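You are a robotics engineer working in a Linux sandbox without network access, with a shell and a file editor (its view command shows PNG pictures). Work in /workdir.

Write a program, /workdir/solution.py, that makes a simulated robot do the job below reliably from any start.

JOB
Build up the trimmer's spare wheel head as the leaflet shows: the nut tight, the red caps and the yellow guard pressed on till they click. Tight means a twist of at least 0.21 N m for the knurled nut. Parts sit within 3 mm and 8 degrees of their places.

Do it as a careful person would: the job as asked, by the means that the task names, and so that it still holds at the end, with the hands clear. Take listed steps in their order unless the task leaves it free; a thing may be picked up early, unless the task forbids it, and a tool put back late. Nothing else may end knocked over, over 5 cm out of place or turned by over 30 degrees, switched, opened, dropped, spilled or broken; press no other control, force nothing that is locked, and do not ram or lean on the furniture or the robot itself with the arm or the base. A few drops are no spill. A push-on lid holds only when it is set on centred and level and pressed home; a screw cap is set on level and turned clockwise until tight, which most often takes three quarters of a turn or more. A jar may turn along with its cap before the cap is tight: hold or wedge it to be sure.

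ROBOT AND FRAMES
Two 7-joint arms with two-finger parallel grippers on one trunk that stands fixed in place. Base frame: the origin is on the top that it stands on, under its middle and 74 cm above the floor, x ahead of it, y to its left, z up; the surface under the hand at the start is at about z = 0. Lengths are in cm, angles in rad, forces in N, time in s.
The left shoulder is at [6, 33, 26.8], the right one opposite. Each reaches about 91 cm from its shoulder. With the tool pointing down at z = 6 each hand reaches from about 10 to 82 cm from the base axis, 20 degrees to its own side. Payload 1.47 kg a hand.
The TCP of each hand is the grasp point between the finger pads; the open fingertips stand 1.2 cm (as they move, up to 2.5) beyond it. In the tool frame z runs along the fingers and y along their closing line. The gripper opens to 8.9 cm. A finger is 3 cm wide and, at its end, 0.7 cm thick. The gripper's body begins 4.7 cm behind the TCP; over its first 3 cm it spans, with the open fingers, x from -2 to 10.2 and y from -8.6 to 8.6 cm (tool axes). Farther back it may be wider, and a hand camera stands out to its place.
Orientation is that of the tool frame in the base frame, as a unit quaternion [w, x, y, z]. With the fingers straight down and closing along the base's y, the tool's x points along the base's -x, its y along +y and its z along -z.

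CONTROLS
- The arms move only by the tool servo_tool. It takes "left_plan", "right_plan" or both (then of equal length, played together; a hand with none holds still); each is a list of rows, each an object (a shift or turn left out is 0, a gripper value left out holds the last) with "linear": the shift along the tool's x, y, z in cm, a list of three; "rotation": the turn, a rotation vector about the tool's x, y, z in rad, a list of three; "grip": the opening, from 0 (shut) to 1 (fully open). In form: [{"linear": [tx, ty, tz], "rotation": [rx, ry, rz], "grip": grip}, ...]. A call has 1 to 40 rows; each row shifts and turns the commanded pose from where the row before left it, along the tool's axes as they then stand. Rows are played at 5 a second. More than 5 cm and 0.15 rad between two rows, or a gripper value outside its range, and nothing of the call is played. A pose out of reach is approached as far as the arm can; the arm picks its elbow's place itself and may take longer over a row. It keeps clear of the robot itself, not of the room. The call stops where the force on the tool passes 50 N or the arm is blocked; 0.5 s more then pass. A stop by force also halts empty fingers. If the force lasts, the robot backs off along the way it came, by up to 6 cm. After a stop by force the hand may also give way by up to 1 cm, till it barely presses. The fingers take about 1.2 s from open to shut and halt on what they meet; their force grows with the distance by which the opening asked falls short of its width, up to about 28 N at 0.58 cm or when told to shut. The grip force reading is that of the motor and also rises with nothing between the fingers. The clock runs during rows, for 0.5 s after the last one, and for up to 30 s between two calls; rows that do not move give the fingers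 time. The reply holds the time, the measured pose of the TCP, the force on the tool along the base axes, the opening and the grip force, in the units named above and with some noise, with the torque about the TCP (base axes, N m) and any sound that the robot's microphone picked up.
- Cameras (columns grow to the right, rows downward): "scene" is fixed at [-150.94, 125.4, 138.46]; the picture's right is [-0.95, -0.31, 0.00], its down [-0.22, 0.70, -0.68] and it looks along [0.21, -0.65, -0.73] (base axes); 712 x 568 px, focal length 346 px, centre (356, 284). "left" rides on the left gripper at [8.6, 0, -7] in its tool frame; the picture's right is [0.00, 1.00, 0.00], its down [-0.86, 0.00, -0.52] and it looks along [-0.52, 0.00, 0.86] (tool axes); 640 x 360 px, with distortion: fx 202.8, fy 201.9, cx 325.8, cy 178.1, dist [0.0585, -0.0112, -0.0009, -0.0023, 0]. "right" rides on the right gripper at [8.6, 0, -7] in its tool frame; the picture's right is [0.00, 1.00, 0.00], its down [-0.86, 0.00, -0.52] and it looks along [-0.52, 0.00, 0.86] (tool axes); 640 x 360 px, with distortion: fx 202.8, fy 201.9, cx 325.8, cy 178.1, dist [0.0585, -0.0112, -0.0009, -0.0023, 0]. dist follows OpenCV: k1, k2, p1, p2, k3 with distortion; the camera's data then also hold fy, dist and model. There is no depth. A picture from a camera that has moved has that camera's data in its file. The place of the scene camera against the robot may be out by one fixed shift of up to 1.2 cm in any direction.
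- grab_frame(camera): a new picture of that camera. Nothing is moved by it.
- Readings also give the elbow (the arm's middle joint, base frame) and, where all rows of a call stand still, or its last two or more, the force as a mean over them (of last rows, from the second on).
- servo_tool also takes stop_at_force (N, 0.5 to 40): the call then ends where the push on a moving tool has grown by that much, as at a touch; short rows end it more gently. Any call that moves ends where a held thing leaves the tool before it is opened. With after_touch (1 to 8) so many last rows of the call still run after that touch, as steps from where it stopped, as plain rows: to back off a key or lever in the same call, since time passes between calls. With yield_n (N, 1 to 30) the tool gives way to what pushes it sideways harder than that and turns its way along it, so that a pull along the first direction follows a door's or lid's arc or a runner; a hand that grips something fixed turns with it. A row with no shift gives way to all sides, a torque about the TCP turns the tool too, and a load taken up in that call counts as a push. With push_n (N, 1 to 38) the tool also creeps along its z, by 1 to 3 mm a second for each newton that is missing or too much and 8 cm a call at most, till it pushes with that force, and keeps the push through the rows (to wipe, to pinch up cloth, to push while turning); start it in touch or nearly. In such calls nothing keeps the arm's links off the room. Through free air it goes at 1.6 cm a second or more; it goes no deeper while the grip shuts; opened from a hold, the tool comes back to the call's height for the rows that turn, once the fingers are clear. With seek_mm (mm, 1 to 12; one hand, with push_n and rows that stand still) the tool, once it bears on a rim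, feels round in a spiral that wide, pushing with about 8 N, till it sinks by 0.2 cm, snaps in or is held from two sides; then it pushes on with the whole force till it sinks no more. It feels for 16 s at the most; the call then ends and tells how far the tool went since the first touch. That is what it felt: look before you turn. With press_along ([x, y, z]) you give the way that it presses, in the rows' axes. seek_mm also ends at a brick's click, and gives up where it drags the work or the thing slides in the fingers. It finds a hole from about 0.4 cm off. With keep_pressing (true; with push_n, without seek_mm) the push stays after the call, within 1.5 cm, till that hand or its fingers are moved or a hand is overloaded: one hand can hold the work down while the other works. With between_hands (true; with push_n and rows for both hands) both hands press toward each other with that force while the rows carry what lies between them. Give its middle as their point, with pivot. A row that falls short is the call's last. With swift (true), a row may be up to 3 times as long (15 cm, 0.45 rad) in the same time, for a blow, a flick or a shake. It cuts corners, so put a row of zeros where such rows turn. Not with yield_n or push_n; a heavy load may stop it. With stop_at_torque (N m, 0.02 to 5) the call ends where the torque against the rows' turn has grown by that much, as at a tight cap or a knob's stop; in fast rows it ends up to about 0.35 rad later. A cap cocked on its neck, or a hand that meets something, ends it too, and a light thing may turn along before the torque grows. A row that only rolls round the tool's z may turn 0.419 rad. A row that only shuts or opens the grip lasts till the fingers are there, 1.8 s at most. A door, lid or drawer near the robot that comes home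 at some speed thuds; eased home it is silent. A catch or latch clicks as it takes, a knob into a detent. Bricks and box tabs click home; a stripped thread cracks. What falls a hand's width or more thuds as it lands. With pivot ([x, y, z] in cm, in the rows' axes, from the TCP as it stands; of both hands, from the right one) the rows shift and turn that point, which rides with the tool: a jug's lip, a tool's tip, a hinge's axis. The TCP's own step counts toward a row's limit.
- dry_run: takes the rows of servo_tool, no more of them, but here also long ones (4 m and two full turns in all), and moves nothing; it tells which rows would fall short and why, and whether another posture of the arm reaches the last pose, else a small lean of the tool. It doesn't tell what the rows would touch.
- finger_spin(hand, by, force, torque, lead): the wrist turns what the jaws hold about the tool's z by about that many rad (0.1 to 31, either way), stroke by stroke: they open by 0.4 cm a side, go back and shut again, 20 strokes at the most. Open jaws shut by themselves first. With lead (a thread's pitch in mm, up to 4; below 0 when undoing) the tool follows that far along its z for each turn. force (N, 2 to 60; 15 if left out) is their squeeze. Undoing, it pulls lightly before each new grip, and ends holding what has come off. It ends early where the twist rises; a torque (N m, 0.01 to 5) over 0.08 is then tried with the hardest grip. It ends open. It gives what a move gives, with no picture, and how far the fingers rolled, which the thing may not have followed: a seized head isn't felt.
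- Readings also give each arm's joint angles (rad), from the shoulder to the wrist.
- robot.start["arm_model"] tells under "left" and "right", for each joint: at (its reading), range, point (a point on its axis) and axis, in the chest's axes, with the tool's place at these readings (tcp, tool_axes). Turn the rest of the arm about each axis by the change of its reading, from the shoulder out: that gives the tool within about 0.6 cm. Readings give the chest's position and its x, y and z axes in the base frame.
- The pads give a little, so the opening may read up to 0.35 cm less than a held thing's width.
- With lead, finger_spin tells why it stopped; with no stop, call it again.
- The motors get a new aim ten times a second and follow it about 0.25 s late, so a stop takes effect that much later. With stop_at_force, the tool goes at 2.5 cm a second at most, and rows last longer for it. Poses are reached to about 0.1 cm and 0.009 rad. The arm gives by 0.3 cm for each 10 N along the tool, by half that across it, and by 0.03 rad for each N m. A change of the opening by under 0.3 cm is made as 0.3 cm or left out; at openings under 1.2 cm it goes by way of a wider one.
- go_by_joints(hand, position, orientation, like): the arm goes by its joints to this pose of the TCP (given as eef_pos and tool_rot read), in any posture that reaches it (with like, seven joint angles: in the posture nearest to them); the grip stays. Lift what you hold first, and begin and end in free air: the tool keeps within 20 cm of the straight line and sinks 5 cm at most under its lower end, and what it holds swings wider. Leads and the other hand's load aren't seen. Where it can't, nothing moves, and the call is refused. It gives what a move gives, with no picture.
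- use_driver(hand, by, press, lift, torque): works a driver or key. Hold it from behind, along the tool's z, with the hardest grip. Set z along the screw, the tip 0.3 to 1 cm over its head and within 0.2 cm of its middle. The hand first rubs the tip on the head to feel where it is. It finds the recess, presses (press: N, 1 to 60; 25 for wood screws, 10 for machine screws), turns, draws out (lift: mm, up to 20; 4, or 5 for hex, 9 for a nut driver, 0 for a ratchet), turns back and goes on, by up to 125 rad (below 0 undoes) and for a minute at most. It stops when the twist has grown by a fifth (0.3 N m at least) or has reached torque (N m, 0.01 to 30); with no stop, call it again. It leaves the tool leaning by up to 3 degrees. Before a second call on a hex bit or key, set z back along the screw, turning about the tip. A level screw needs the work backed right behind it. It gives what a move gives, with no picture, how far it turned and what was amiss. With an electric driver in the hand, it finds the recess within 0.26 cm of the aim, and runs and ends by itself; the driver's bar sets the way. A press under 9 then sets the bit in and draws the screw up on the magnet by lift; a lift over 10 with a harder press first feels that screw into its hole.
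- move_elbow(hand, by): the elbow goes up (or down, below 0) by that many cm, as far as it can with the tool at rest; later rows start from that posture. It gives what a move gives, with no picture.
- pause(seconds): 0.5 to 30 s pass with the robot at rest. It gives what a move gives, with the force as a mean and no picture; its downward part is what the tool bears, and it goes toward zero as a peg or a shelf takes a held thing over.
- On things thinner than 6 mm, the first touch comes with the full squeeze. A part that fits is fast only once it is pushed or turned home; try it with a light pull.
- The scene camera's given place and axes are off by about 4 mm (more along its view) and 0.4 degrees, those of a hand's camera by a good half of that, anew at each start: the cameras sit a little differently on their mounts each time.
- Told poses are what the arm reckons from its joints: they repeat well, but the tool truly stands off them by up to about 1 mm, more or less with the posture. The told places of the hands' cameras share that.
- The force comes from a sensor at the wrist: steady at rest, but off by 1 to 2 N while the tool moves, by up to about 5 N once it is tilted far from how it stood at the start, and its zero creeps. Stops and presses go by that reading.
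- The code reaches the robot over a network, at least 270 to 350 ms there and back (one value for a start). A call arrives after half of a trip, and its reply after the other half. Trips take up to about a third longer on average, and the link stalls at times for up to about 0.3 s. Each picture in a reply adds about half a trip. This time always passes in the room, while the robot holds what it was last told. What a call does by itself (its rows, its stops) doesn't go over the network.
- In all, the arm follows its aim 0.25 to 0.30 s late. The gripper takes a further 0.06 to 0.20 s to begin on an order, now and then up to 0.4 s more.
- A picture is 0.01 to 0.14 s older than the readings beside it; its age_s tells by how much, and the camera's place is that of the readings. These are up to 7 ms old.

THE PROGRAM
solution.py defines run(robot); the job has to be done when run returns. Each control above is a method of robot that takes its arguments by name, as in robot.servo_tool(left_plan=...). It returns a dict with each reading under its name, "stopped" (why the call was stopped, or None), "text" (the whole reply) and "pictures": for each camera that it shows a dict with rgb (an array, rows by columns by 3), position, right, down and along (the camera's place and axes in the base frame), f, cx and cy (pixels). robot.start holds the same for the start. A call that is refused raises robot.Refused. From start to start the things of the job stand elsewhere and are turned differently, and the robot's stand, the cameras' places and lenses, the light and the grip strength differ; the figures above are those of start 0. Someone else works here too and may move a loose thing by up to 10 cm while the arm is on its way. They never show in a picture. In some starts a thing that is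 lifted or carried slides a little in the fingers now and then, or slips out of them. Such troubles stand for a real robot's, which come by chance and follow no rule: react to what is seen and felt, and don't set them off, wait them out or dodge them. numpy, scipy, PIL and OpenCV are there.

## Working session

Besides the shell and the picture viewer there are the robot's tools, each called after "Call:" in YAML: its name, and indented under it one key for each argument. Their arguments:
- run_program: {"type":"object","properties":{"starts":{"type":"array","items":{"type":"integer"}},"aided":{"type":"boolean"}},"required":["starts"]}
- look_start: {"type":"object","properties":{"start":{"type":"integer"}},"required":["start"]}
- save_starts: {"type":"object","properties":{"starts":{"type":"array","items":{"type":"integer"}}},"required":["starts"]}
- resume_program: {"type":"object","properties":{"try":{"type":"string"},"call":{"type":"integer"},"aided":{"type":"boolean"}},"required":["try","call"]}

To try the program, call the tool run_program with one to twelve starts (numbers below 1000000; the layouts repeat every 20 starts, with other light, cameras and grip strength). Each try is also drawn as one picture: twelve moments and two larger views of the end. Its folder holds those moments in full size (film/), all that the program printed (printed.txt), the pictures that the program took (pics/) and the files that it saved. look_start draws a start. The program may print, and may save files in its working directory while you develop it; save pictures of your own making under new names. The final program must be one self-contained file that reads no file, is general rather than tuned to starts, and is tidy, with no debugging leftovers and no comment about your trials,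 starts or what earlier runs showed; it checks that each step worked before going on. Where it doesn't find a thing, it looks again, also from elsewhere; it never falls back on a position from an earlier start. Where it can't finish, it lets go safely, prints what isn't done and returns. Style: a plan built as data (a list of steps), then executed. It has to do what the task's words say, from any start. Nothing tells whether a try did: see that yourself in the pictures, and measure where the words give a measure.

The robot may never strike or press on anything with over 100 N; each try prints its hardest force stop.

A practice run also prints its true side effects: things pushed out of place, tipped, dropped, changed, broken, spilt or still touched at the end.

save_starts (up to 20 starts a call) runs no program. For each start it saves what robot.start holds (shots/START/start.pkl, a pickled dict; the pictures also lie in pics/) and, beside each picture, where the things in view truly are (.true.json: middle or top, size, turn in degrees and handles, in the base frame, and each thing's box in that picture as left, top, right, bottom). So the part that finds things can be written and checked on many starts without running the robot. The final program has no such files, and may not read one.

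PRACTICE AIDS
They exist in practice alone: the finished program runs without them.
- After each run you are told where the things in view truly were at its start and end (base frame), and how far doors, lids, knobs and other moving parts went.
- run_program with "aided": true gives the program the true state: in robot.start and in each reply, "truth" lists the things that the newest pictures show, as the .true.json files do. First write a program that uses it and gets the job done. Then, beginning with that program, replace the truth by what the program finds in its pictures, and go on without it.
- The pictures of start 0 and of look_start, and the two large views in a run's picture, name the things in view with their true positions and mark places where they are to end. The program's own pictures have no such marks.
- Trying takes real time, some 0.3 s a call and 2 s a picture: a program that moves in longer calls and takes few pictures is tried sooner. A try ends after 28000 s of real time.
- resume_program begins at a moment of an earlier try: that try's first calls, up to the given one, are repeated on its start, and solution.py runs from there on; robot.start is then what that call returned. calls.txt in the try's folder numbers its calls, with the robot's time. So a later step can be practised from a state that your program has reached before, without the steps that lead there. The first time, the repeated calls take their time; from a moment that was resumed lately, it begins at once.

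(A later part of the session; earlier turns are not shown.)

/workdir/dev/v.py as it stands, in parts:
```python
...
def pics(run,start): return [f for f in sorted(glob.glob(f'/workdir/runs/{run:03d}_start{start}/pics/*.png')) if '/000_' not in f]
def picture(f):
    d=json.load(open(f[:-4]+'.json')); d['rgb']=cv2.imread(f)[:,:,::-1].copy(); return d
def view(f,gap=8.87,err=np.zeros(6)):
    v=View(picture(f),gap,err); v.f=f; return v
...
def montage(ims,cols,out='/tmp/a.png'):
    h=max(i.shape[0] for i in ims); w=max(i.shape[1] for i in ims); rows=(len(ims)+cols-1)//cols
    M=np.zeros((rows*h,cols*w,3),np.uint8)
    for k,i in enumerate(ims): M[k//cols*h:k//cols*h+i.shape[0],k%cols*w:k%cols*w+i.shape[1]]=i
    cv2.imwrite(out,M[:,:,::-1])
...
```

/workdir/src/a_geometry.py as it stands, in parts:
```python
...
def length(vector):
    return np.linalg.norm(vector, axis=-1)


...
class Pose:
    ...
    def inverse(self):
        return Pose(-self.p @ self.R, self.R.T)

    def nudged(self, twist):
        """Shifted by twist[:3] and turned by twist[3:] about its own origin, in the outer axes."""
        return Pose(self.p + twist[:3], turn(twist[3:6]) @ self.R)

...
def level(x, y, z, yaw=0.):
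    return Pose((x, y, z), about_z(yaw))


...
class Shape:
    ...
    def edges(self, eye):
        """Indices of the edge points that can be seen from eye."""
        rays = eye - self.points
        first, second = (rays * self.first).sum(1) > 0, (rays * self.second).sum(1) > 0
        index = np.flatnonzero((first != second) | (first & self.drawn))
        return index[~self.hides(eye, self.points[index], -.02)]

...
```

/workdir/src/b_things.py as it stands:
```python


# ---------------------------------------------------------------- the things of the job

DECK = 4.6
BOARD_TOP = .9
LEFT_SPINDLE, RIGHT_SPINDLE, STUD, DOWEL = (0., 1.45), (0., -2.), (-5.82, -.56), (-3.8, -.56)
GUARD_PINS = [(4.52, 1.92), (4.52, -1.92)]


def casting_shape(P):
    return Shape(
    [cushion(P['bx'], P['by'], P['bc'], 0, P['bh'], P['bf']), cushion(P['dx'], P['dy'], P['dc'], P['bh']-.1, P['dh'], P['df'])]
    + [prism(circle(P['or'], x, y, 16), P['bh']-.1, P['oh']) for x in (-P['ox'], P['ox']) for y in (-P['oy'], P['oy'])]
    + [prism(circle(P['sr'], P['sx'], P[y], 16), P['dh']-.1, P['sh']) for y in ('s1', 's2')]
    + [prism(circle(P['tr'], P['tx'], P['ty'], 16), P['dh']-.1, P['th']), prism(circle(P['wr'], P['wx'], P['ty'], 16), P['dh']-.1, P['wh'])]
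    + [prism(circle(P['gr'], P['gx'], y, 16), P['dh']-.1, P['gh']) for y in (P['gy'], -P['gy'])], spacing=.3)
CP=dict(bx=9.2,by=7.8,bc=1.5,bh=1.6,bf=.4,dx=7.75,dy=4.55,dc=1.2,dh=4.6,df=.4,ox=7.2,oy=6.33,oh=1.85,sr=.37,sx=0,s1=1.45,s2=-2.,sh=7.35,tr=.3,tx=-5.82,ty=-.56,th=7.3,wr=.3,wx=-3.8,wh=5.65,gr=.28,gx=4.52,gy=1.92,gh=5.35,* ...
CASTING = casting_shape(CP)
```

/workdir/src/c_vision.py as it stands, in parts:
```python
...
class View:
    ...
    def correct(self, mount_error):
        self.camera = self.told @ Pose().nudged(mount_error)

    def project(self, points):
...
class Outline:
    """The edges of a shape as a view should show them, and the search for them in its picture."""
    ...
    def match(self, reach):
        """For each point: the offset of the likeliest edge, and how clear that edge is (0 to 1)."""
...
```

Call:
run_program:
  starts: [21,22,23,25,26,33]
  aided: true

```text
start 21: the program ran to its end; ended at 63 s after 31 calls; force stops 0; side effects: none; picture: runs/011_start21/film.png
truly, at the start (base frame, cm): flanged bush middle [35.3, -38.2, 1.9], turned -92.0 degrees; dust shield middle [25.8, 18.7, 1.9], turned -86.0 degrees; spare feed wheel middle [34.6, -32.7, 1.5], turned -112.0 degrees; spare pinch wheel middle [29.4, -26.5, 1.5], turned -82.0 degrees; edge guide middle [30.2, 31.9, 1.7], turned 88.0 degrees; spindle cap middle [27.5, -37.2, 1.7], turned -172.0 degrees; spindle cap middle [32.8, 22.1, 1.7], turned 10.0 degrees; knurled nut middle [26.1, -31.8, 1.7], turned 72.0 degrees; finger guard middle [36.5, 29.7, 3.1], turned 95.0 degrees; wheel head leaflet middle [56.9, 1.6, 13.3], turned -95.0 degrees; head casting middle [33.0, -3.0, 3.7], turned -90.0 degrees; wheel board middle [29.6,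 -31.4, 0.5], turned -92.0 degrees; guard board middle [32.0, 25.5, 0.8], turned -90.0 degrees
truly, at the end (base frame, cm): flanged bush middle [35.3, -38.2, 1.9], turned -92.0 degrees; dust shield middle [25.8, 18.7, 1.9], turned -86.0 degrees; spare feed wheel middle [34.6, -32.7, 1.5], turned -112.0 degrees; spare pinch wheel middle [29.4, -26.5, 1.5], turned -82.0 degrees; edge guide middle [30.2, 31.9, 1.7], turned 88.0 degrees; spindle cap middle [27.5, -37.2, 1.7], turned -172.0 degrees; spindle cap middle [32.8, 22.1, 1.7], turned 10.0 degrees; knurled nut middle [26.1, -31.8, 1.7], turned 72.0 degrees; finger guard middle [36.5, 29.7, 3.1], turned 95.0 degrees; wheel board middle [29.6, -31.4, 0.5], turned -92.0 degrees; guard board middle [32.0, 25.5, 0.8], turned -90.0 degrees

start 22: the program ran to its end; ended at 54 s after 31 calls; force stops 0; side effects: none; picture: runs/011_start22/film.png
truly, at the start (base frame, cm): flanged bush middle [40.2, 29.6, 1.0], turned -80.0 degrees; flanged bush middle [26.3, -11.0, 1.9], turned -173.0 degrees; dust shield middle [28.4, 38.5, 2.3], turned -178.0 degrees; spare feed wheel middle [20.7, -23.2, 1.5], turned 122.0 degrees; spare pinch wheel middle [31.8, -10.1, 1.5], turned -85.0 degrees; edge guide middle [20.8, 37.3, 1.7], turned 31.0 degrees; spindle cap middle [27.7, -23.0, 1.7], turned 99.0 degrees; spindle cap middle [24.5, 45.5, 1.7], turned -126.0 degrees; knurled nut middle [30.4, -14.9, 1.7], turned -158.0 degrees; finger guard middle [31.7, 46.7, 3.1], turned -90.0 degrees; wheel head leaflet middle [53.0, 7.2, 13.3], turned -89.0 degrees; head casting middle [28.0, 12.0, 3.7], turned -90.0 degrees; wheel board middle [26.9, -16.6, 0.5], turned -85.0 degrees; guard board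 middle [27.0, 40.5, 0.8], turned -90.0 degrees
truly, at the end (base frame, cm): flanged bush middle [26.3, -11.0, 1.9], turned -173.0 degrees; dust shield middle [28.4, 38.5, 2.3], turned -178.0 degrees; spare pinch wheel middle [31.8, -10.1, 1.5], turned -85.0 degrees; edge guide middle [20.8, 37.3, 1.7], turned 31.0 degrees; knurled nut middle [30.4, -14.9, 1.7], turned -158.0 degrees; finger guard middle [31.7, 46.7, 3.1], turned -90.0 degrees; guard board middle [27.0, 40.5, 0.8], turned -90.0 degrees; wheel board middle [26.9, -16.6, 0.5], turned -85.0 degrees; head casting middle [28.0, 12.0, 3.7], turned -90.0 degrees

start 23: the program ran to its end; ended at 56 s after 31 calls; force stops 0; side effects: none; picture: runs/011_start23/film.png
truly, at the start (base frame, cm): dust shield middle [33.0, 26.9, 2.6], turned -88.0 degrees; spare feed wheel middle [20.3, -23.7, 1.5], turned -4.0 degrees; spare pinch wheel middle [32.9, -21.8, 1.5], turned 8.0 degrees; edge guide middle [21.3, 29.5, 1.7], turned -88.0 degrees; spindle cap middle [24.3, -30.3, 1.7], turned -10.0 degrees; spindle cap middle [23.8, 34.7, 1.7], turned -112.0 degrees; knurled nut middle [25.3, -22.5, 1.7], turned 168.0 degrees; finger guard middle [29.2, 37.1, 3.1], turned -177.0 degrees; wheel head leaflet middle [53.5, -1.3, 13.3], turned -90.0 degrees; head casting middle [28.0, 2.0, 3.7], turned -90.0 degrees; wheel board middle [27.0, -26.5, 0.5], turned -90.0 degrees; guard board middle [27.1, 31.2, 0.8], turned -88.0 degrees
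truly, at the end (base frame, cm): flanged bush middle [11.6, 9.7, 1.0], turned -102.0 degrees; flanged bush middle [20.3, -33.4, 1.9], turned 145.0 degrees; dust shield middle [33.0, 26.9, 2.6], turned -88.0 degrees; spare feed wheel middle [20.3, -23.7, 1.5], turned -4.0 degrees; spare pinch wheel middle [32.9, -21.8, 1.5], turned 8.0 degrees; edge guide middle [21.3, 29.5, 1.7], turned -88.0 degrees; knurled nut middle [25.3, -22.5, 1.7], turned 168.0 degrees; finger guard middle [29.2, 37.1, 3.1], turned -177.0 degrees; guard board middle [27.1, 31.2, 0.8], turned -88.0 degrees; wheel board middle [27.0, -26.5, 0.5], turned -90.0 degrees

start 25: the program ran to its end; ended at 59 s after 31 calls; force stops 0; side effects: none; picture: runs/011_start25/film.png
truly, at the start (base frame, cm): flanged bush middle [32.0, -40.6, 1.9], turned -150.0 degrees; dust shield middle [38.1, 16.6, 2.6], turned 174.0 degrees; spare feed wheel middle [26.5, -41.1, 1.5], turned -96.0 degrees; spare pinch wheel middle [37.0, -37.4, 1.5], turned -105.0 degrees; edge guide middle [28.4, 18.3, 1.7], turned 130.0 degrees; spindle cap middle [26.3, -36.8, 1.7], turned -179.0 degrees; spindle cap middle [28.7, 23.8, 1.7], turned 70.0 degrees; knurled nut middle [26.1, -32.2, 1.7], turned 47.0 degrees; finger guard middle [35.5, 28.3, 3.1], turned 149.0 degrees; head casting middle [33.0, -8.0, 3.7], turned -90.0 degrees; wheel head leaflet middle [58.3, -1.4, 13.3], turned -89.0 degrees; wheel board middle [31.6, -35.6, 0.5], turned -96.0 degrees; guard board middle [32.0, 20.5, 0.8], turned -90.0 degrees
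truly, at the end (base frame, cm): flanged bush middle [18.3, 4.5, 1.0], turned -164.0 degrees; flanged bush middle [32.0, -40.6, 1.9], turned -150.0 degrees; dust shield middle [38.1, 16.6, 2.6], turned 174.0 degrees; spare feed wheel middle [26.5, -41.1, 1.5], turned -96.0 degrees; spare pinch wheel middle [37.0, -37.4, 1.5], turned -105.0 degrees; edge guide middle [28.4, 18.3, 1.7], turned 130.0 degrees; spindle cap middle [26.3, -36.8, 1.7], turned -179.0 degrees; knurled nut middle [26.1, -32.2, 1.7], turned 47.0 degrees; finger guard middle [35.5, 28.3, 3.1], turned 149.0 degrees; wheel board middle [31.6, -35.6, 0.5], turned -96.0 degrees; guard board middle [32.0, 20.5, 0.8], turned -90.0 degrees; head casting middle [33.0, -8.0, 3.7], turned -90.0 degrees

start 26: the program ran to its end; ended at 55 s after 31 calls; force stops 0; side effects: none; picture: runs/011_start26/film.png
truly, at the start (base frame, cm): flanged bush middle [18.0, 34.4, 0.8], turned -63.0 degrees; flanged bush middle [34.7, -18.0, 1.9], turned 31.0 degrees; dust shield middle [37.6, 31.2, 2.6], turned -95.0 degrees; spare feed wheel middle [28.1, -14.8, 1.5], turned -165.0 degrees; spare pinch wheel middle [30.6, -25.9, 1.5], turned 102.0 degrees; edge guide middle [26.1, 34.5, 1.7], turned 129.0 degrees; spindle cap middle [26.4, -19.7, 1.7], turned 148.0 degrees; spindle cap middle [27.3, 40.3, 1.7], turned 110.0 degrees; knurled nut middle [25.6, -27.0, 1.7], turned -111.0 degrees; finger guard middle [34.5, 41.0, 3.1], turned 24.0 degrees; wheel board middle [29.0, -21.0, 0.5], turned -88.0 degrees; head casting middle [33.0, 7.0, 3.7], turned -90.0 degrees; wheel head leaflet middle [57.9, 8.2, 13.3], turned -87.0 degrees; guard board middle [32.3, 36.1, 0.8], turned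 -95.0 degrees
truly, at the end (base frame, cm): flanged bush middle [18.0, 34.4, 0.8], turned -63.0 degrees; flanged bush middle [34.7, -18.0, 1.9], turned 31.0 degrees; dust shield middle [37.6, 31.2, 2.6], turned -95.0 degrees; spare feed wheel middle [28.1, -14.8, 1.5], turned -165.0 degrees; spare pinch wheel middle [30.6, -25.9, 1.5], turned 102.0 degrees; edge guide middle [26.1, 34.5, 1.7], turned 129.0 degrees; spindle cap middle [26.4, -19.7, 1.7], turned 148.0 degrees; spindle cap middle [27.3, 40.3, 1.7], turned 110.0 degrees; knurled nut middle [25.6, -27.0, 1.7], turned -111.0 degrees; finger guard middle [34.5, 41.0, 3.1], turned 24.0 degrees; guard board middle [32.3, 36.1, 0.8], turned -95.0 degrees; wheel board middle [29.0, -21.0, 0.5], turned -88.0 degrees; head casting middle [33.0, 7.0, 3.7], turned -90.0 degrees

start 33: the program ran to its end; ended at 59 s after 31 calls; force stops 0; side effects: none; picture: runs/011_start33/film.png
truly, at the start (base frame, cm): dust shield middle [32.7, 21.0, 2.6], turned -90.0 degrees; spare feed wheel middle [22.0, -37.1, 1.5], turned 49.0 degrees; spare pinch wheel middle [31.0, -25.6, 1.5], turned -72.0 degrees; edge guide middle [23.3, 20.6, 1.7], turned -60.0 degrees; knurled nut middle [32.4, -30.9, 1.7], turned -86.0 degrees; finger guard middle [28.7, 31.1, 3.1], turned 123.0 degrees; wheel head leaflet middle [52.7, -8.4, 13.3], turned -90.0 degrees; head casting middle [28.0, -3.0, 3.7], turned -90.0 degrees; wheel board middle [27.6, -33.0, 0.5], turned -72.0 degrees; guard board middle [27.0, 25.5, 0.8], turned -90.0 degrees
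truly, at the end (base frame, cm): flanged bush middle [30.3, -37.1, 1.9], turned -64.0 degrees; dust shield middle [32.7, 21.0, 2.6], turned -90.0 degrees; spare feed wheel middle [22.0, -37.1, 1.5], turned 49.0 degrees; spare pinch wheel middle [31.0, -25.6, 1.5], turned -72.0 degrees; edge guide middle [23.3, 20.6, 1.7], turned -60.0 degrees; spindle cap middle [21.7, -28.7, 1.7], turned -140.0 degrees; knurled nut middle [32.4, -30.9, 1.7], turned -86.0 degrees; finger guard middle [28.7, 31.1, 3.1], turned 123.0 degrees; wheel board middle [27.6, -33.0, 0.5], turned -72.0 degrees; guard board middle [27.0, 25.5, 0.8], turned -90.0 degrees
```

```bash
cd /workdir; cat > /tmp/t.py <<'EOF'
exec(open('dev/v.py').read())
CS={21:(33,-3),22:(28,12),23:(28,2),25:(33,-8),26:(33,7),33:(28,-3)}
ims=[]
for s,k in [(21,4),(21,5),(22,6),(23,11),(25,13),(26,4)]:
    im=picture(pics(11,s)[k])['rgb'][::-1,::-1]; v=view(pics(11,s)[k]); c=v.project(np.array([*CS[s],4.6])); u,w=(np.array([639,359])-c).astype(int)
    w=min(w,290); ims.append(cv2.resize((255*(im[max(0,w-60):w+70,u-130:u+130]/255)**.8).astype(np.uint8),None,fx=3,fy=3,interpolation=cv2.INTER_CUBIC))
montage(ims,2)
EOF
rm -f /tmp/a.png; python3 /tmp/t.py
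```

```text
(no output)
```

View /tmp/a.png

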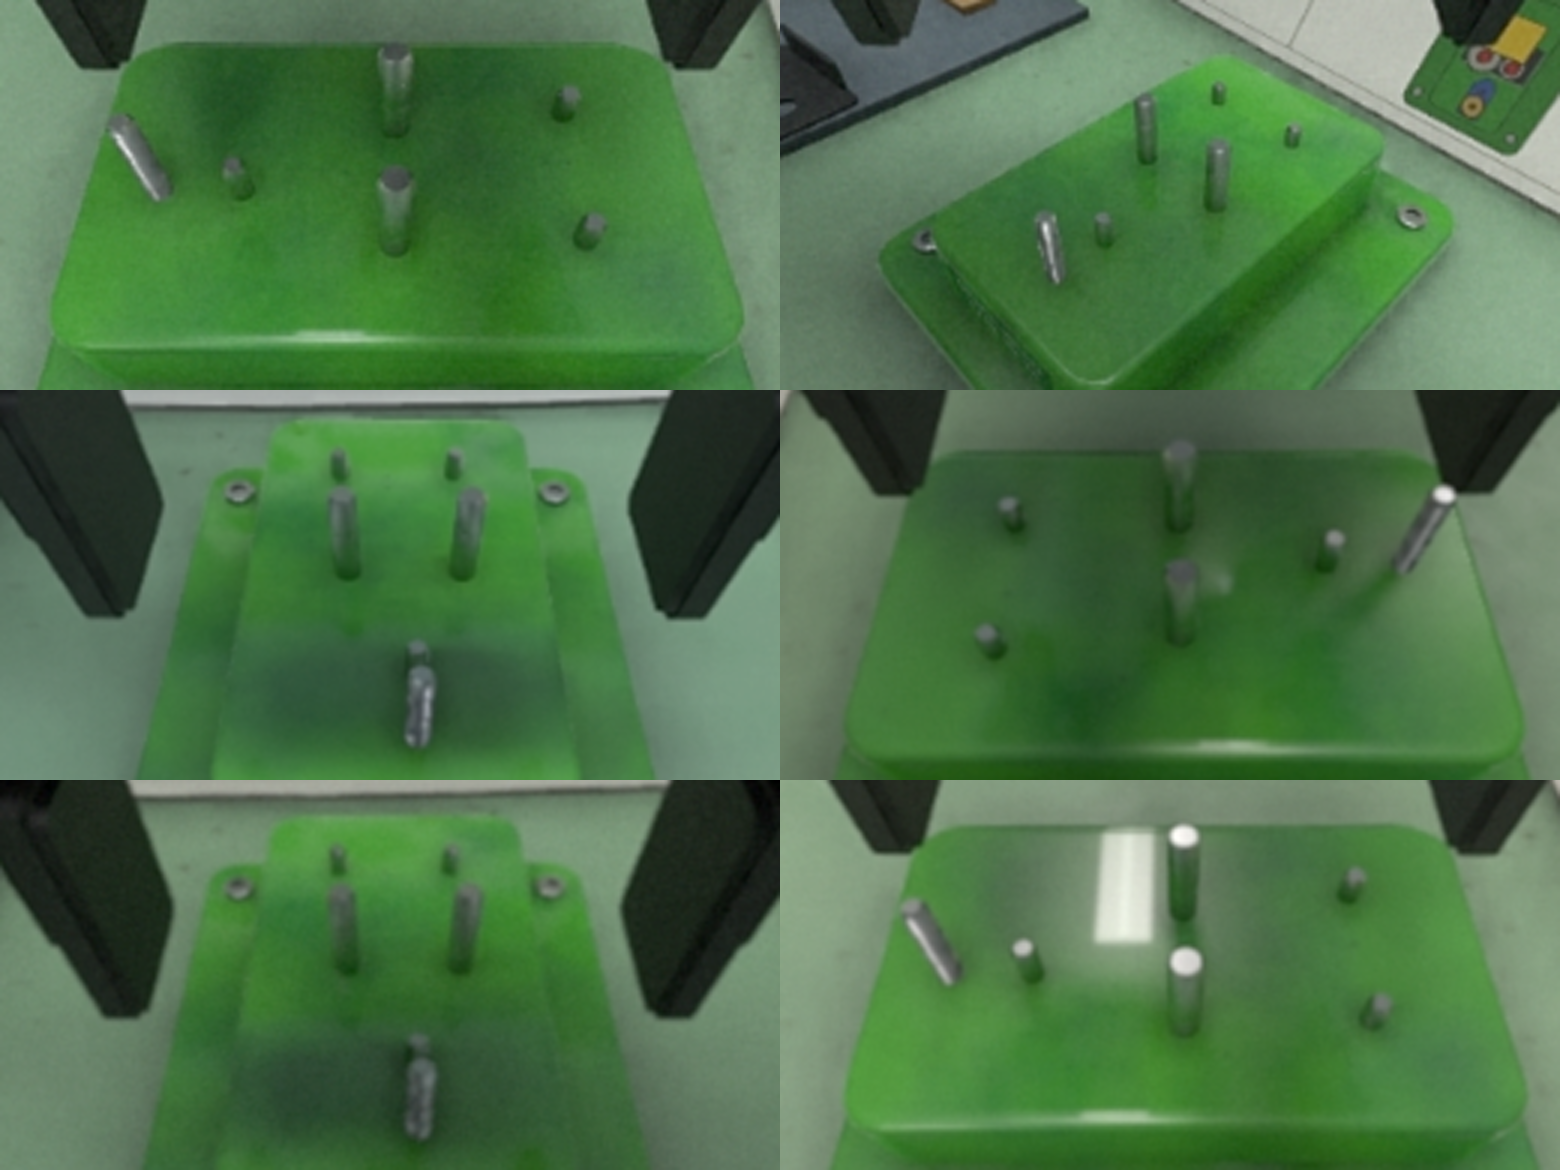

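```bash
cd /workdir; python3 - <<'EOF'
s=open('src/b_things.py').read()
s=s.replace("P['dh']-.1","P['dh']").replace("P['bh']-.1","P['bh']")
open('src/b_things.py','w').write(s)
EOF
cat > dev/bundle.py <<'EOF'
exec(open('dev/v.py').read())
from scipy.spatial import cKDTree
import pickle,scipy.sparse as sp
CS={21:(33,-3),22:(28,12),23:(28,2),25:(33,-8),26:(33,7),33:(28,-3)}
G=[]
for s in CS:
    for h in ('left','right'):
        G.append(dict(s=s,h=h,c=level(*CS[s],0),V=[view(f) for f in pics(11,s) if h in f[-10:]],x=np.zeros(9)))
def place(g,x,v,j=np.zeros(6)):
    v.correct(x[:6]); return g['c'].nudged(np.r_[x[6:8],0,0,0,x[8]]+j)
SP=np.r_[[.25]*3,[.005]*3,.1,.1,.003]; SJ=np.r_[[.02]*3,[.0007]*3]
for g in G:
    g['x'],sup=fit(g['V'],CASTING,lambda x,v:place(g,x,v),SP,(6,4,2.5,2)); g['j']=np.zeros((len(g['V']),6))
P=dict(CP); keys=list(P)
for it in range(5):
    S=casting_shape(P); SS=[casting_shape({**P,k:P[k]+.02}) for k in keys]
    rows=[];r=[];w=[]; nk=len(keys); n=nk+sum(9+6*len(g['V']) for g in G); col=nk; pri=[np.full(nk,.3)]; cur=[np.zeros(nk)]
    for g in G:
        c0=col; col+=9; pri.append(SP); cur.append(g['x'])
        for i,v in enumerate(g['V']):
            pose=place(g,g['x'],v,g['j'][i]); o=Outline(v,S,pose); miss,clear=o.match(2 if it<2 else 1.5)
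            J=np.zeros((len(miss),n),np.float32)
            for k,S2 in enumerate(SS):
                idx=S2.edges(pose.inverse()(v.camera.p)); px=v.project(pose(S2.points[idx])); al=v.project(pose(S2.points[idx]+S2.steps[idx]))-px; al/=length(al)[:,None]+1e-9
                f=lambda px,al:np.c_[px,6*(al[:,0]**2-al[:,1]**2),12*al[:,0]*al[:,1]]
                d,m=cKDTree(f(px,al)).query(f(o.pixels,o.along)); nrm=al[m][:,::-1]*[1,-1]; nrm*=np.sign((nrm*o.across).sum(1))[:,None]
                sh=((px[m]-o.pixels)*(nrm+o.across)/2).sum(1); J[:,k]=np.where((d<4)&(abs(sh)<.7),sh,0)/.02
            for k in range(9): J[:,c0+k]=((v.project(place(g,g['x']+np.eye(9)[k]*1e-4,v,g['j'][i])(o.points))-o.pixels)*o.across).sum(1)/1e-4
            for k in range(6): J[:,col+k]=((v.project(place(g,g['x'],v,g['j'][i]+np.eye(6)[k]*1e-4)(o.points))-o.pixels)*o.across).sum(1)/1e-4
            col+=6; pri.append(SJ); cur.append(g['j'][i]); rows.append(sp.csr_matrix(J,dtype=float)); r.append(miss); w.append(clear*o.weight*.3)
    J=sp.vstack(rows); r=np.concatenate(r); w=np.concatenate(w); pri=np.concatenate(pri); cur=np.concatenate(cur); d=np.zeros(n)
    for _ in range(8):
        t=w/(1+((r-J@d)/.7)**2)**2; A=(J.T@sp.diags(t)@J).toarray()+np.diag(pri**-2); d=np.linalg.solve(A,J.T@(t*r)-cur/pri**2)
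    for k,key in enumerate(keys): P[key]=round(float(P[key]+d[k]),3)
    col=nk
    for g in G:
        g['x']=g['x']+d[col:col+9]; col+=9; m=6*len(g['V']); g['j']=g['j']+d[col:col+m].reshape(-1,6); col+=m
    print(it,(w*np.exp(-((r-J@d)/.9)**2)).sum()/w.sum(),P,flush=True)
for g in G: print(g['s'],g['h'],g['x'][:3],g['x'][3:6]*1e3,g['x'][6:8],round(g['x'][8]*1e3,1),g['j'][:,:3].std(0))
pickle.dump((P,[(g['s'],g['h'],g['x'],g['j']) for g in G]),open('/tmp/bundle.pkl','wb'))
EOF
time python3 dev/bundle.py
```

```text
0 0.7507752564108129 {'bx': 9.174, 'by': 7.786, 'bc': 1.443, 'bh': 1.734, 'bf': 0.462, 'dx': 7.802, 'dy': 4.595, 'dc': 1.259, 'dh': 4.529, 'df': 0.234, 'ox': 7.216, 'oy': 6.324, 'oh': 1.79, 'sr': 0.36, 'sx': -0.013, 's1': 1.461, 's2': -1.994, 'sh': 7.327, 'tr': 0.28, 'tx': -5.825, 'ty': -0.573, 'th': 7.234, 'wr': 0.215, 'wx': -3.799, 'wh': 5.729, 'gr': 0.242, 'gx': 4.49, 'gy': 1.901, 'gh': 5.449, 'or': 0.57}
1 0.7747857607369382 {'bx': 9.178, 'by': 7.786, 'bc': 1.438, 'bh': 1.737, 'bf': 0.457, 'dx': 7.811, 'dy': 4.604, 'dc': 1.271, 'dh': 4.516, 'df': 0.226, 'ox': 7.221, 'oy': 6.329, 'oh': 1.767, 'sr': 0.368, 'sx': -0.007, 's1': 1.464, 's2': -2.001, 'sh': 7.285, 'tr': 0.284, 'tx': -5.826, 'ty': -0.573, 'th': 7.222, 'wr': 0.205, 'wx': -3.812, 'wh': 5.729, 'gr': 0.233, 'gx': 4.487, 'gy': 1.886, 'gh': 5.464, 'or': 0.561}
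2 0.7858153002015577 {'bx': 9.175, 'by': 7.783, 'bc': 1.437, 'bh': 1.735, 'bf': 0.446, 'dx': 7.807, 'dy': 4.603, 'dc': 1.271, 'dh': 4.526, 'df': 0.232, 'ox': 7.215, 'oy': 6.325, 'oh': 1.763, 'sr': 0.38, 'sx': 0.005, 's1': 1.462, 's2': -2.002, 'sh': 7.257, 'tr': 0.286, 'tx': -5.821, 'ty': -0.573, 'th': 7.223, 'wr': 0.203, 'wx': -3.811, 'wh': 5.736, 'gr': 0.234, 'gx': 4.485, 'gy': 1.877, 'gh': 5.473, 'or': 0.562}
3 0.7862121167086449 {'bx': 9.167, 'by': 7.777, 'bc': 1.435, 'bh': 1.738, 'bf': 0.445, 'dx': 7.801, 'dy': 4.6, 'dc': 1.27, 'dh': 4.532, 'df': 0.241, 'ox': 7.209, 'oy': 6.32, 'oh': 1.763, 'sr': 0.385, 'sx': 0.009, 's1': 1.459, 's2': -2.0, 'sh': 7.236, 'tr': 0.287, 'tx': -5.817, 'ty': -0.572, 'th': 7.218, 'wr': 0.203, 'wx': -3.808, 'wh': 5.734, 'gr': 0.236, 'gx': 4.48, 'gy': 1.872, 'gh': 5.473, 'or': 0.561}
4 0.7863487066011808 {'bx': 9.16, 'by': 7.771, 'bc': 1.434, 'bh': 1.74, 'bf': 0.443, 'dx': 7.795, 'dy': 4.597, 'dc': 1.269, 'dh': 4.537, 'df': 0.246, 'ox': 7.203, 'oy': 6.316, 'oh': 1.767, 'sr': 0.387, 'sx': 0.008, 's1': 1.458, 's2': -1.998, 'sh': 7.231, 'tr': 0.287, 'tx': -5.812, 'ty': -0.572, 'th': 7.217, 'wr': 0.203, 'wx': -3.805, 'wh': 5.735, 'gr': 0.237, 'gx': 4.476, 'gy': 1.869, 'gh': 5.475, 'or': 0.56}
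21 left [ 0.091 -0.297  0.428] [ 0.243  0.8   -0.999] [-0.076 -0.014] -0.5 [0.012 0.008 0.01 ]
21 right [ 0.01  -0.161  0.141] [-4.652  0.013 -0.113] [0.059 0.011] 0.1 [0.012 0.013 0.009]
22 left [-0.036  0.004  0.214] [-7.502  5.313 -3.446] [0.151 0.011] -0.1 [0.008 0.009 0.015]
22 right [-0.108 -0.243 -0.235] [-7.882  0.654  3.978] [-0.083 -0.002] 1.1 [0.014 0.023 0.016]
23 left [-0.023 -0.087 -0.153] [-3.24   2.2    1.591] [-0.094  0.001] 0.7 [0.012 0.009 0.007]
23 right [0.254 0.087 0.219] [-7.711  2.55  -1.038] [ 0.104 -0.012] -0.0 [0.008 0.009 0.009]
25 left [-0.092 -0.214  0.316] [-5.139  1.175 -0.141] [0.117 0.019] 1.9 [0.007 0.011 0.008]
25 right [ 0.136  0.01  -0.307] [-1.669 -3.059  0.163] [-0.019  0.036] 0.4 [0.014 0.018 0.012]
26 left [ 0.191 -0.243  0.214] [-4.802 -2.341 -1.617] [0.045 0.134] 1.4 [0.014 0.013 0.007]
26 right [ 0.01  -0.134 -0.059] [ 0.266  0.787 -5.834] [-0.079  0.011] 0.6 [0.018 0.018 0.011]
33 left [-0.044 -0.044  0.064] [-0.436  3.595  2.791] [0.106 0.034] 0.4 [0.012 0.007 0.009]
33 right [ 0.032 -0.118 -0.218] [-8.546 -3.192 -2.217] [-0.039  0.026] 1.3 [0.014 0.013 0.01 ]
real	1m0.550s
user	0m59.586s
sys	0m0.441s
```

```bash
cd /workdir; ls; ls src dev; cat src/a_geometry.py
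```

```text
dev
pics
runs
shots
solution.py
src
start0
dev:
bundle.py
cam.py
kin.py
lib0.py
lib1.py
lib2.py
show.py
t1.py
t2.py
t3.py
v.py

src:
a_geometry.py
b_things.py
c_vision.py
"""Builds up the trimmer's spare wheel head, following its leaflet.

Lengths are in cm, angles in degrees, forces in N. Every thing has its own frame,
with the origin in the middle of its underside and, once assembled, the casting's axes.
"""
from dataclasses import dataclass, field

import cv2
import numpy as np
from scipy.spatial import ConvexHull
from scipy.spatial.transform import Rotation


# ---------------------------------------------------------------- geometry

UP = np.array([0., 0., 1.])
POINTING_DOWN = np.diag([-1., 1., -1.])


def turn(vector):
    """Rotation matrix of a rotation vector in rad."""
    return cv2.Rodrigues(np.asarray(vector, float))[0]


def turn_vector(matrix):
    return Rotation.from_matrix(matrix).as_rotvec()


def about_z(angle):
    return turn([0, 0, np.radians(angle)])


def about_y(angle):
    return turn([0, np.radians(angle), 0])


def wrap(angle):
    return (angle + 180) % 360 - 180


def heading(vector):
    return np.degrees(np.arctan2(vector[1], vector[0]))


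def length(vector):
    return np.linalg.norm(vector, axis=-1)


def lean_and_yaw(matrix):
    """Splits a rotation into a turn about z followed by a lean (a level rotation vector)."""
    axis = np.cross(UP, matrix[:, 2])
    size = length(axis)
    lean = np.arctan2(size, matrix[2, 2]) * (axis / size if size > 1e-9 else np.array([1., 0, 0]))
    return lean, heading((turn(-lean) @ matrix)[:, 0])


class Pose:
    """A rigid placement; `a @ b` chains two and `a(points)` maps points."""

    def __init__(self, p=(0, 0, 0), R=np.eye(3)):
        self.p, self.R = np.array(p, float), np.array(R, float)

    def __call__(self, points):
        return np.asarray(points, float) @ self.R.T + self.p

    def __matmul__(self, other):
        return Pose(self(other.p), self.R @ other.R)

    def inverse(self):
        return Pose(-self.p @ self.R, self.R.T)

    def nudged(self, twist):
        """Shifted by twist[:3] and turned by twist[3:] about its own origin, in the outer axes."""
        return Pose(self.p + twist[:3], turn(twist[3:6]) @ self.R)

    def shifted(self, shift):
        return Pose(self.p + shift, self.R)

    def raised(self, height):
        return self.shifted(height * UP)

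    @property
    def yaw(self):
        return lean_and_yaw(self.R)[1]

    @property
    def tilt(self):
        return np.degrees(np.arccos(np.clip(self.R[2, 2], -1, 1)))


def level(x, y, z, yaw=0.):
    return Pose((x, y, z), about_z(yaw))


def tool_pose(p, yaw, pitch=0.):
    """The tool pointing down. At yaw 0 the camera is on the -x side; pitch lowers that side."""
    return Pose(p, about_z(yaw) @ about_y(-pitch) @ POINTING_DOWN)


def circle(radius, x=0., y=0., sides=32):
    angles = np.arange(sides) * 2 * np.pi / sides
    return np.c_[x + radius * np.cos(angles), y + radius * np.sin(angles)]


def rectangle(x0, x1, y0, y1, corner=0.):
    if not corner:
        return np.array([(x0, y0), (x1, y0), (x1, y1), (x0, y1)], float)
    inner = rectangle(x0 + corner, x1 - corner, y0 + corner, y1 - corner)
    points = np.vstack([circle(corner, x, y, 24) for x, y in inner])
    return points[ConvexHull(points).vertices]


def layer(outline, z):
    return np.c_[outline, np.full(len(outline), z)]


def prism(outline, z0, z1):
    return np.vstack([layer(outline, z0), layer(outline, z1)])


def box(x0, x1, y0, y1, z0, z1):
    return prism(rectangle(x0, x1, y0, y1), z0, z1)


def cushion(half_x, half_y, corner, z0, z1, fillet):
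    """A block with rounded corners and a rounded top edge."""
    def outline(inset):
        return rectangle(inset - half_x, half_x - inset, inset - half_y, half_y - inset, corner - inset)
    arc = np.radians([0, 22.5, 45, 67.5, 90])
    return np.vstack([layer(outline(0), z0)] + [
        layer(outline(fillet * (1 - np.cos(a))), z1 - fillet * (1 - np.sin(a))) for a in arc])


class Shape:
    """A union of convex solids, each given by its corners, with the rims of holes drawn on it."""

    def __init__(self, solids, rims=(), spacing=.2):
        self.solids = solids
        self.corners = np.vstack(solids)
        self.middle = (self.corners.min(0) + self.corners.max(0)) / 2
        self.radius = length(self.corners - self.middle).max()
        self.planes, edges = [], []
        for corners in solids:
            hull = ConvexHull(corners)
            normals = hull.equations[:, :3]
            self.planes.append(np.unique(hull.equations.round(5) + 0., axis=0))
            for face, neighbours in enumerate(hull.neighbors):
                for k, other in enumerate(neighbours):
                    if face < other and normals[face] @ normals[other] < .9999:
                        ends = corners[np.delete(hull.simplices[face], k)]
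                        edges.append((*ends, normals[face], normals[other]))
        for rim, normal in rims:
            edges += [(a, b, normal, normal) for a, b in zip(rim, np.roll(rim, 1, axis=0))]
        samples = []
        for a, b, first, second in edges:
            count = int(np.ceil(length(b - a) / spacing))
            samples += [(a + (b - a) * (i + .5) / count, (b - a) / count, first, second) for i in range(count)]
        self.points, self.steps, self.first, self.second = np.array(samples).transpose(1, 0, 2)
        bend = (self.first * self.second).sum(1)
        self.drawn = (bend < .7) | (bend > .9999)

    def edges(self, eye):
        """Indices of the edge points that can be seen from eye."""
        rays = eye - self.points
        first, second = (rays * self.first).sum(1) > 0, (rays * self.second).sum(1) > 0
        index = np.flatnonzero((first != second) | (first & self.drawn))
        return index[~self.hides(eye, self.points[index], -.02)]

    def hides(self, eye, points, margin=0.):
        """Tells for each point whether this shape, grown by margin, stands between it and eye."""
        hidden = np.zeros(len(points), bool)
        for planes in self.planes:
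            start = planes[:, :3] @ eye + planes[:, 3] - margin
            rate = (points - eye) @ planes[:, :3].T
            cross = -start / np.where(np.abs(rate) < 1e-9, 1e-9, rate)
            enter = np.where(rate <= -1e-9, cross, 0).max(1, initial=0)
            leave = np.where(rate > -1e-9, cross, 1).min(1, initial=1)
            hidden |= enter < leave
        return hidden

    def distance(self, points):
        """Roughly the least distance of the points from this shape; below 0 inside it."""
        gaps = length(points - self.middle) - self.radius
        near = points[gaps < 3]
        if not len(near):
            return gaps.min()
        return min((near @ planes[:, :3].T + planes[:, 3]).max(1).min() for planes in self.planes)


def holes(radius, z, *centres, facing=1):
    return [(layer(circle(radius, x, y, 24), z), facing * UP) for x, y in centres]


def through_holes(radius, height, *centres):
    return holes(radius, height, *centres) + holes(radius, 0, *centres, facing=-1)
```

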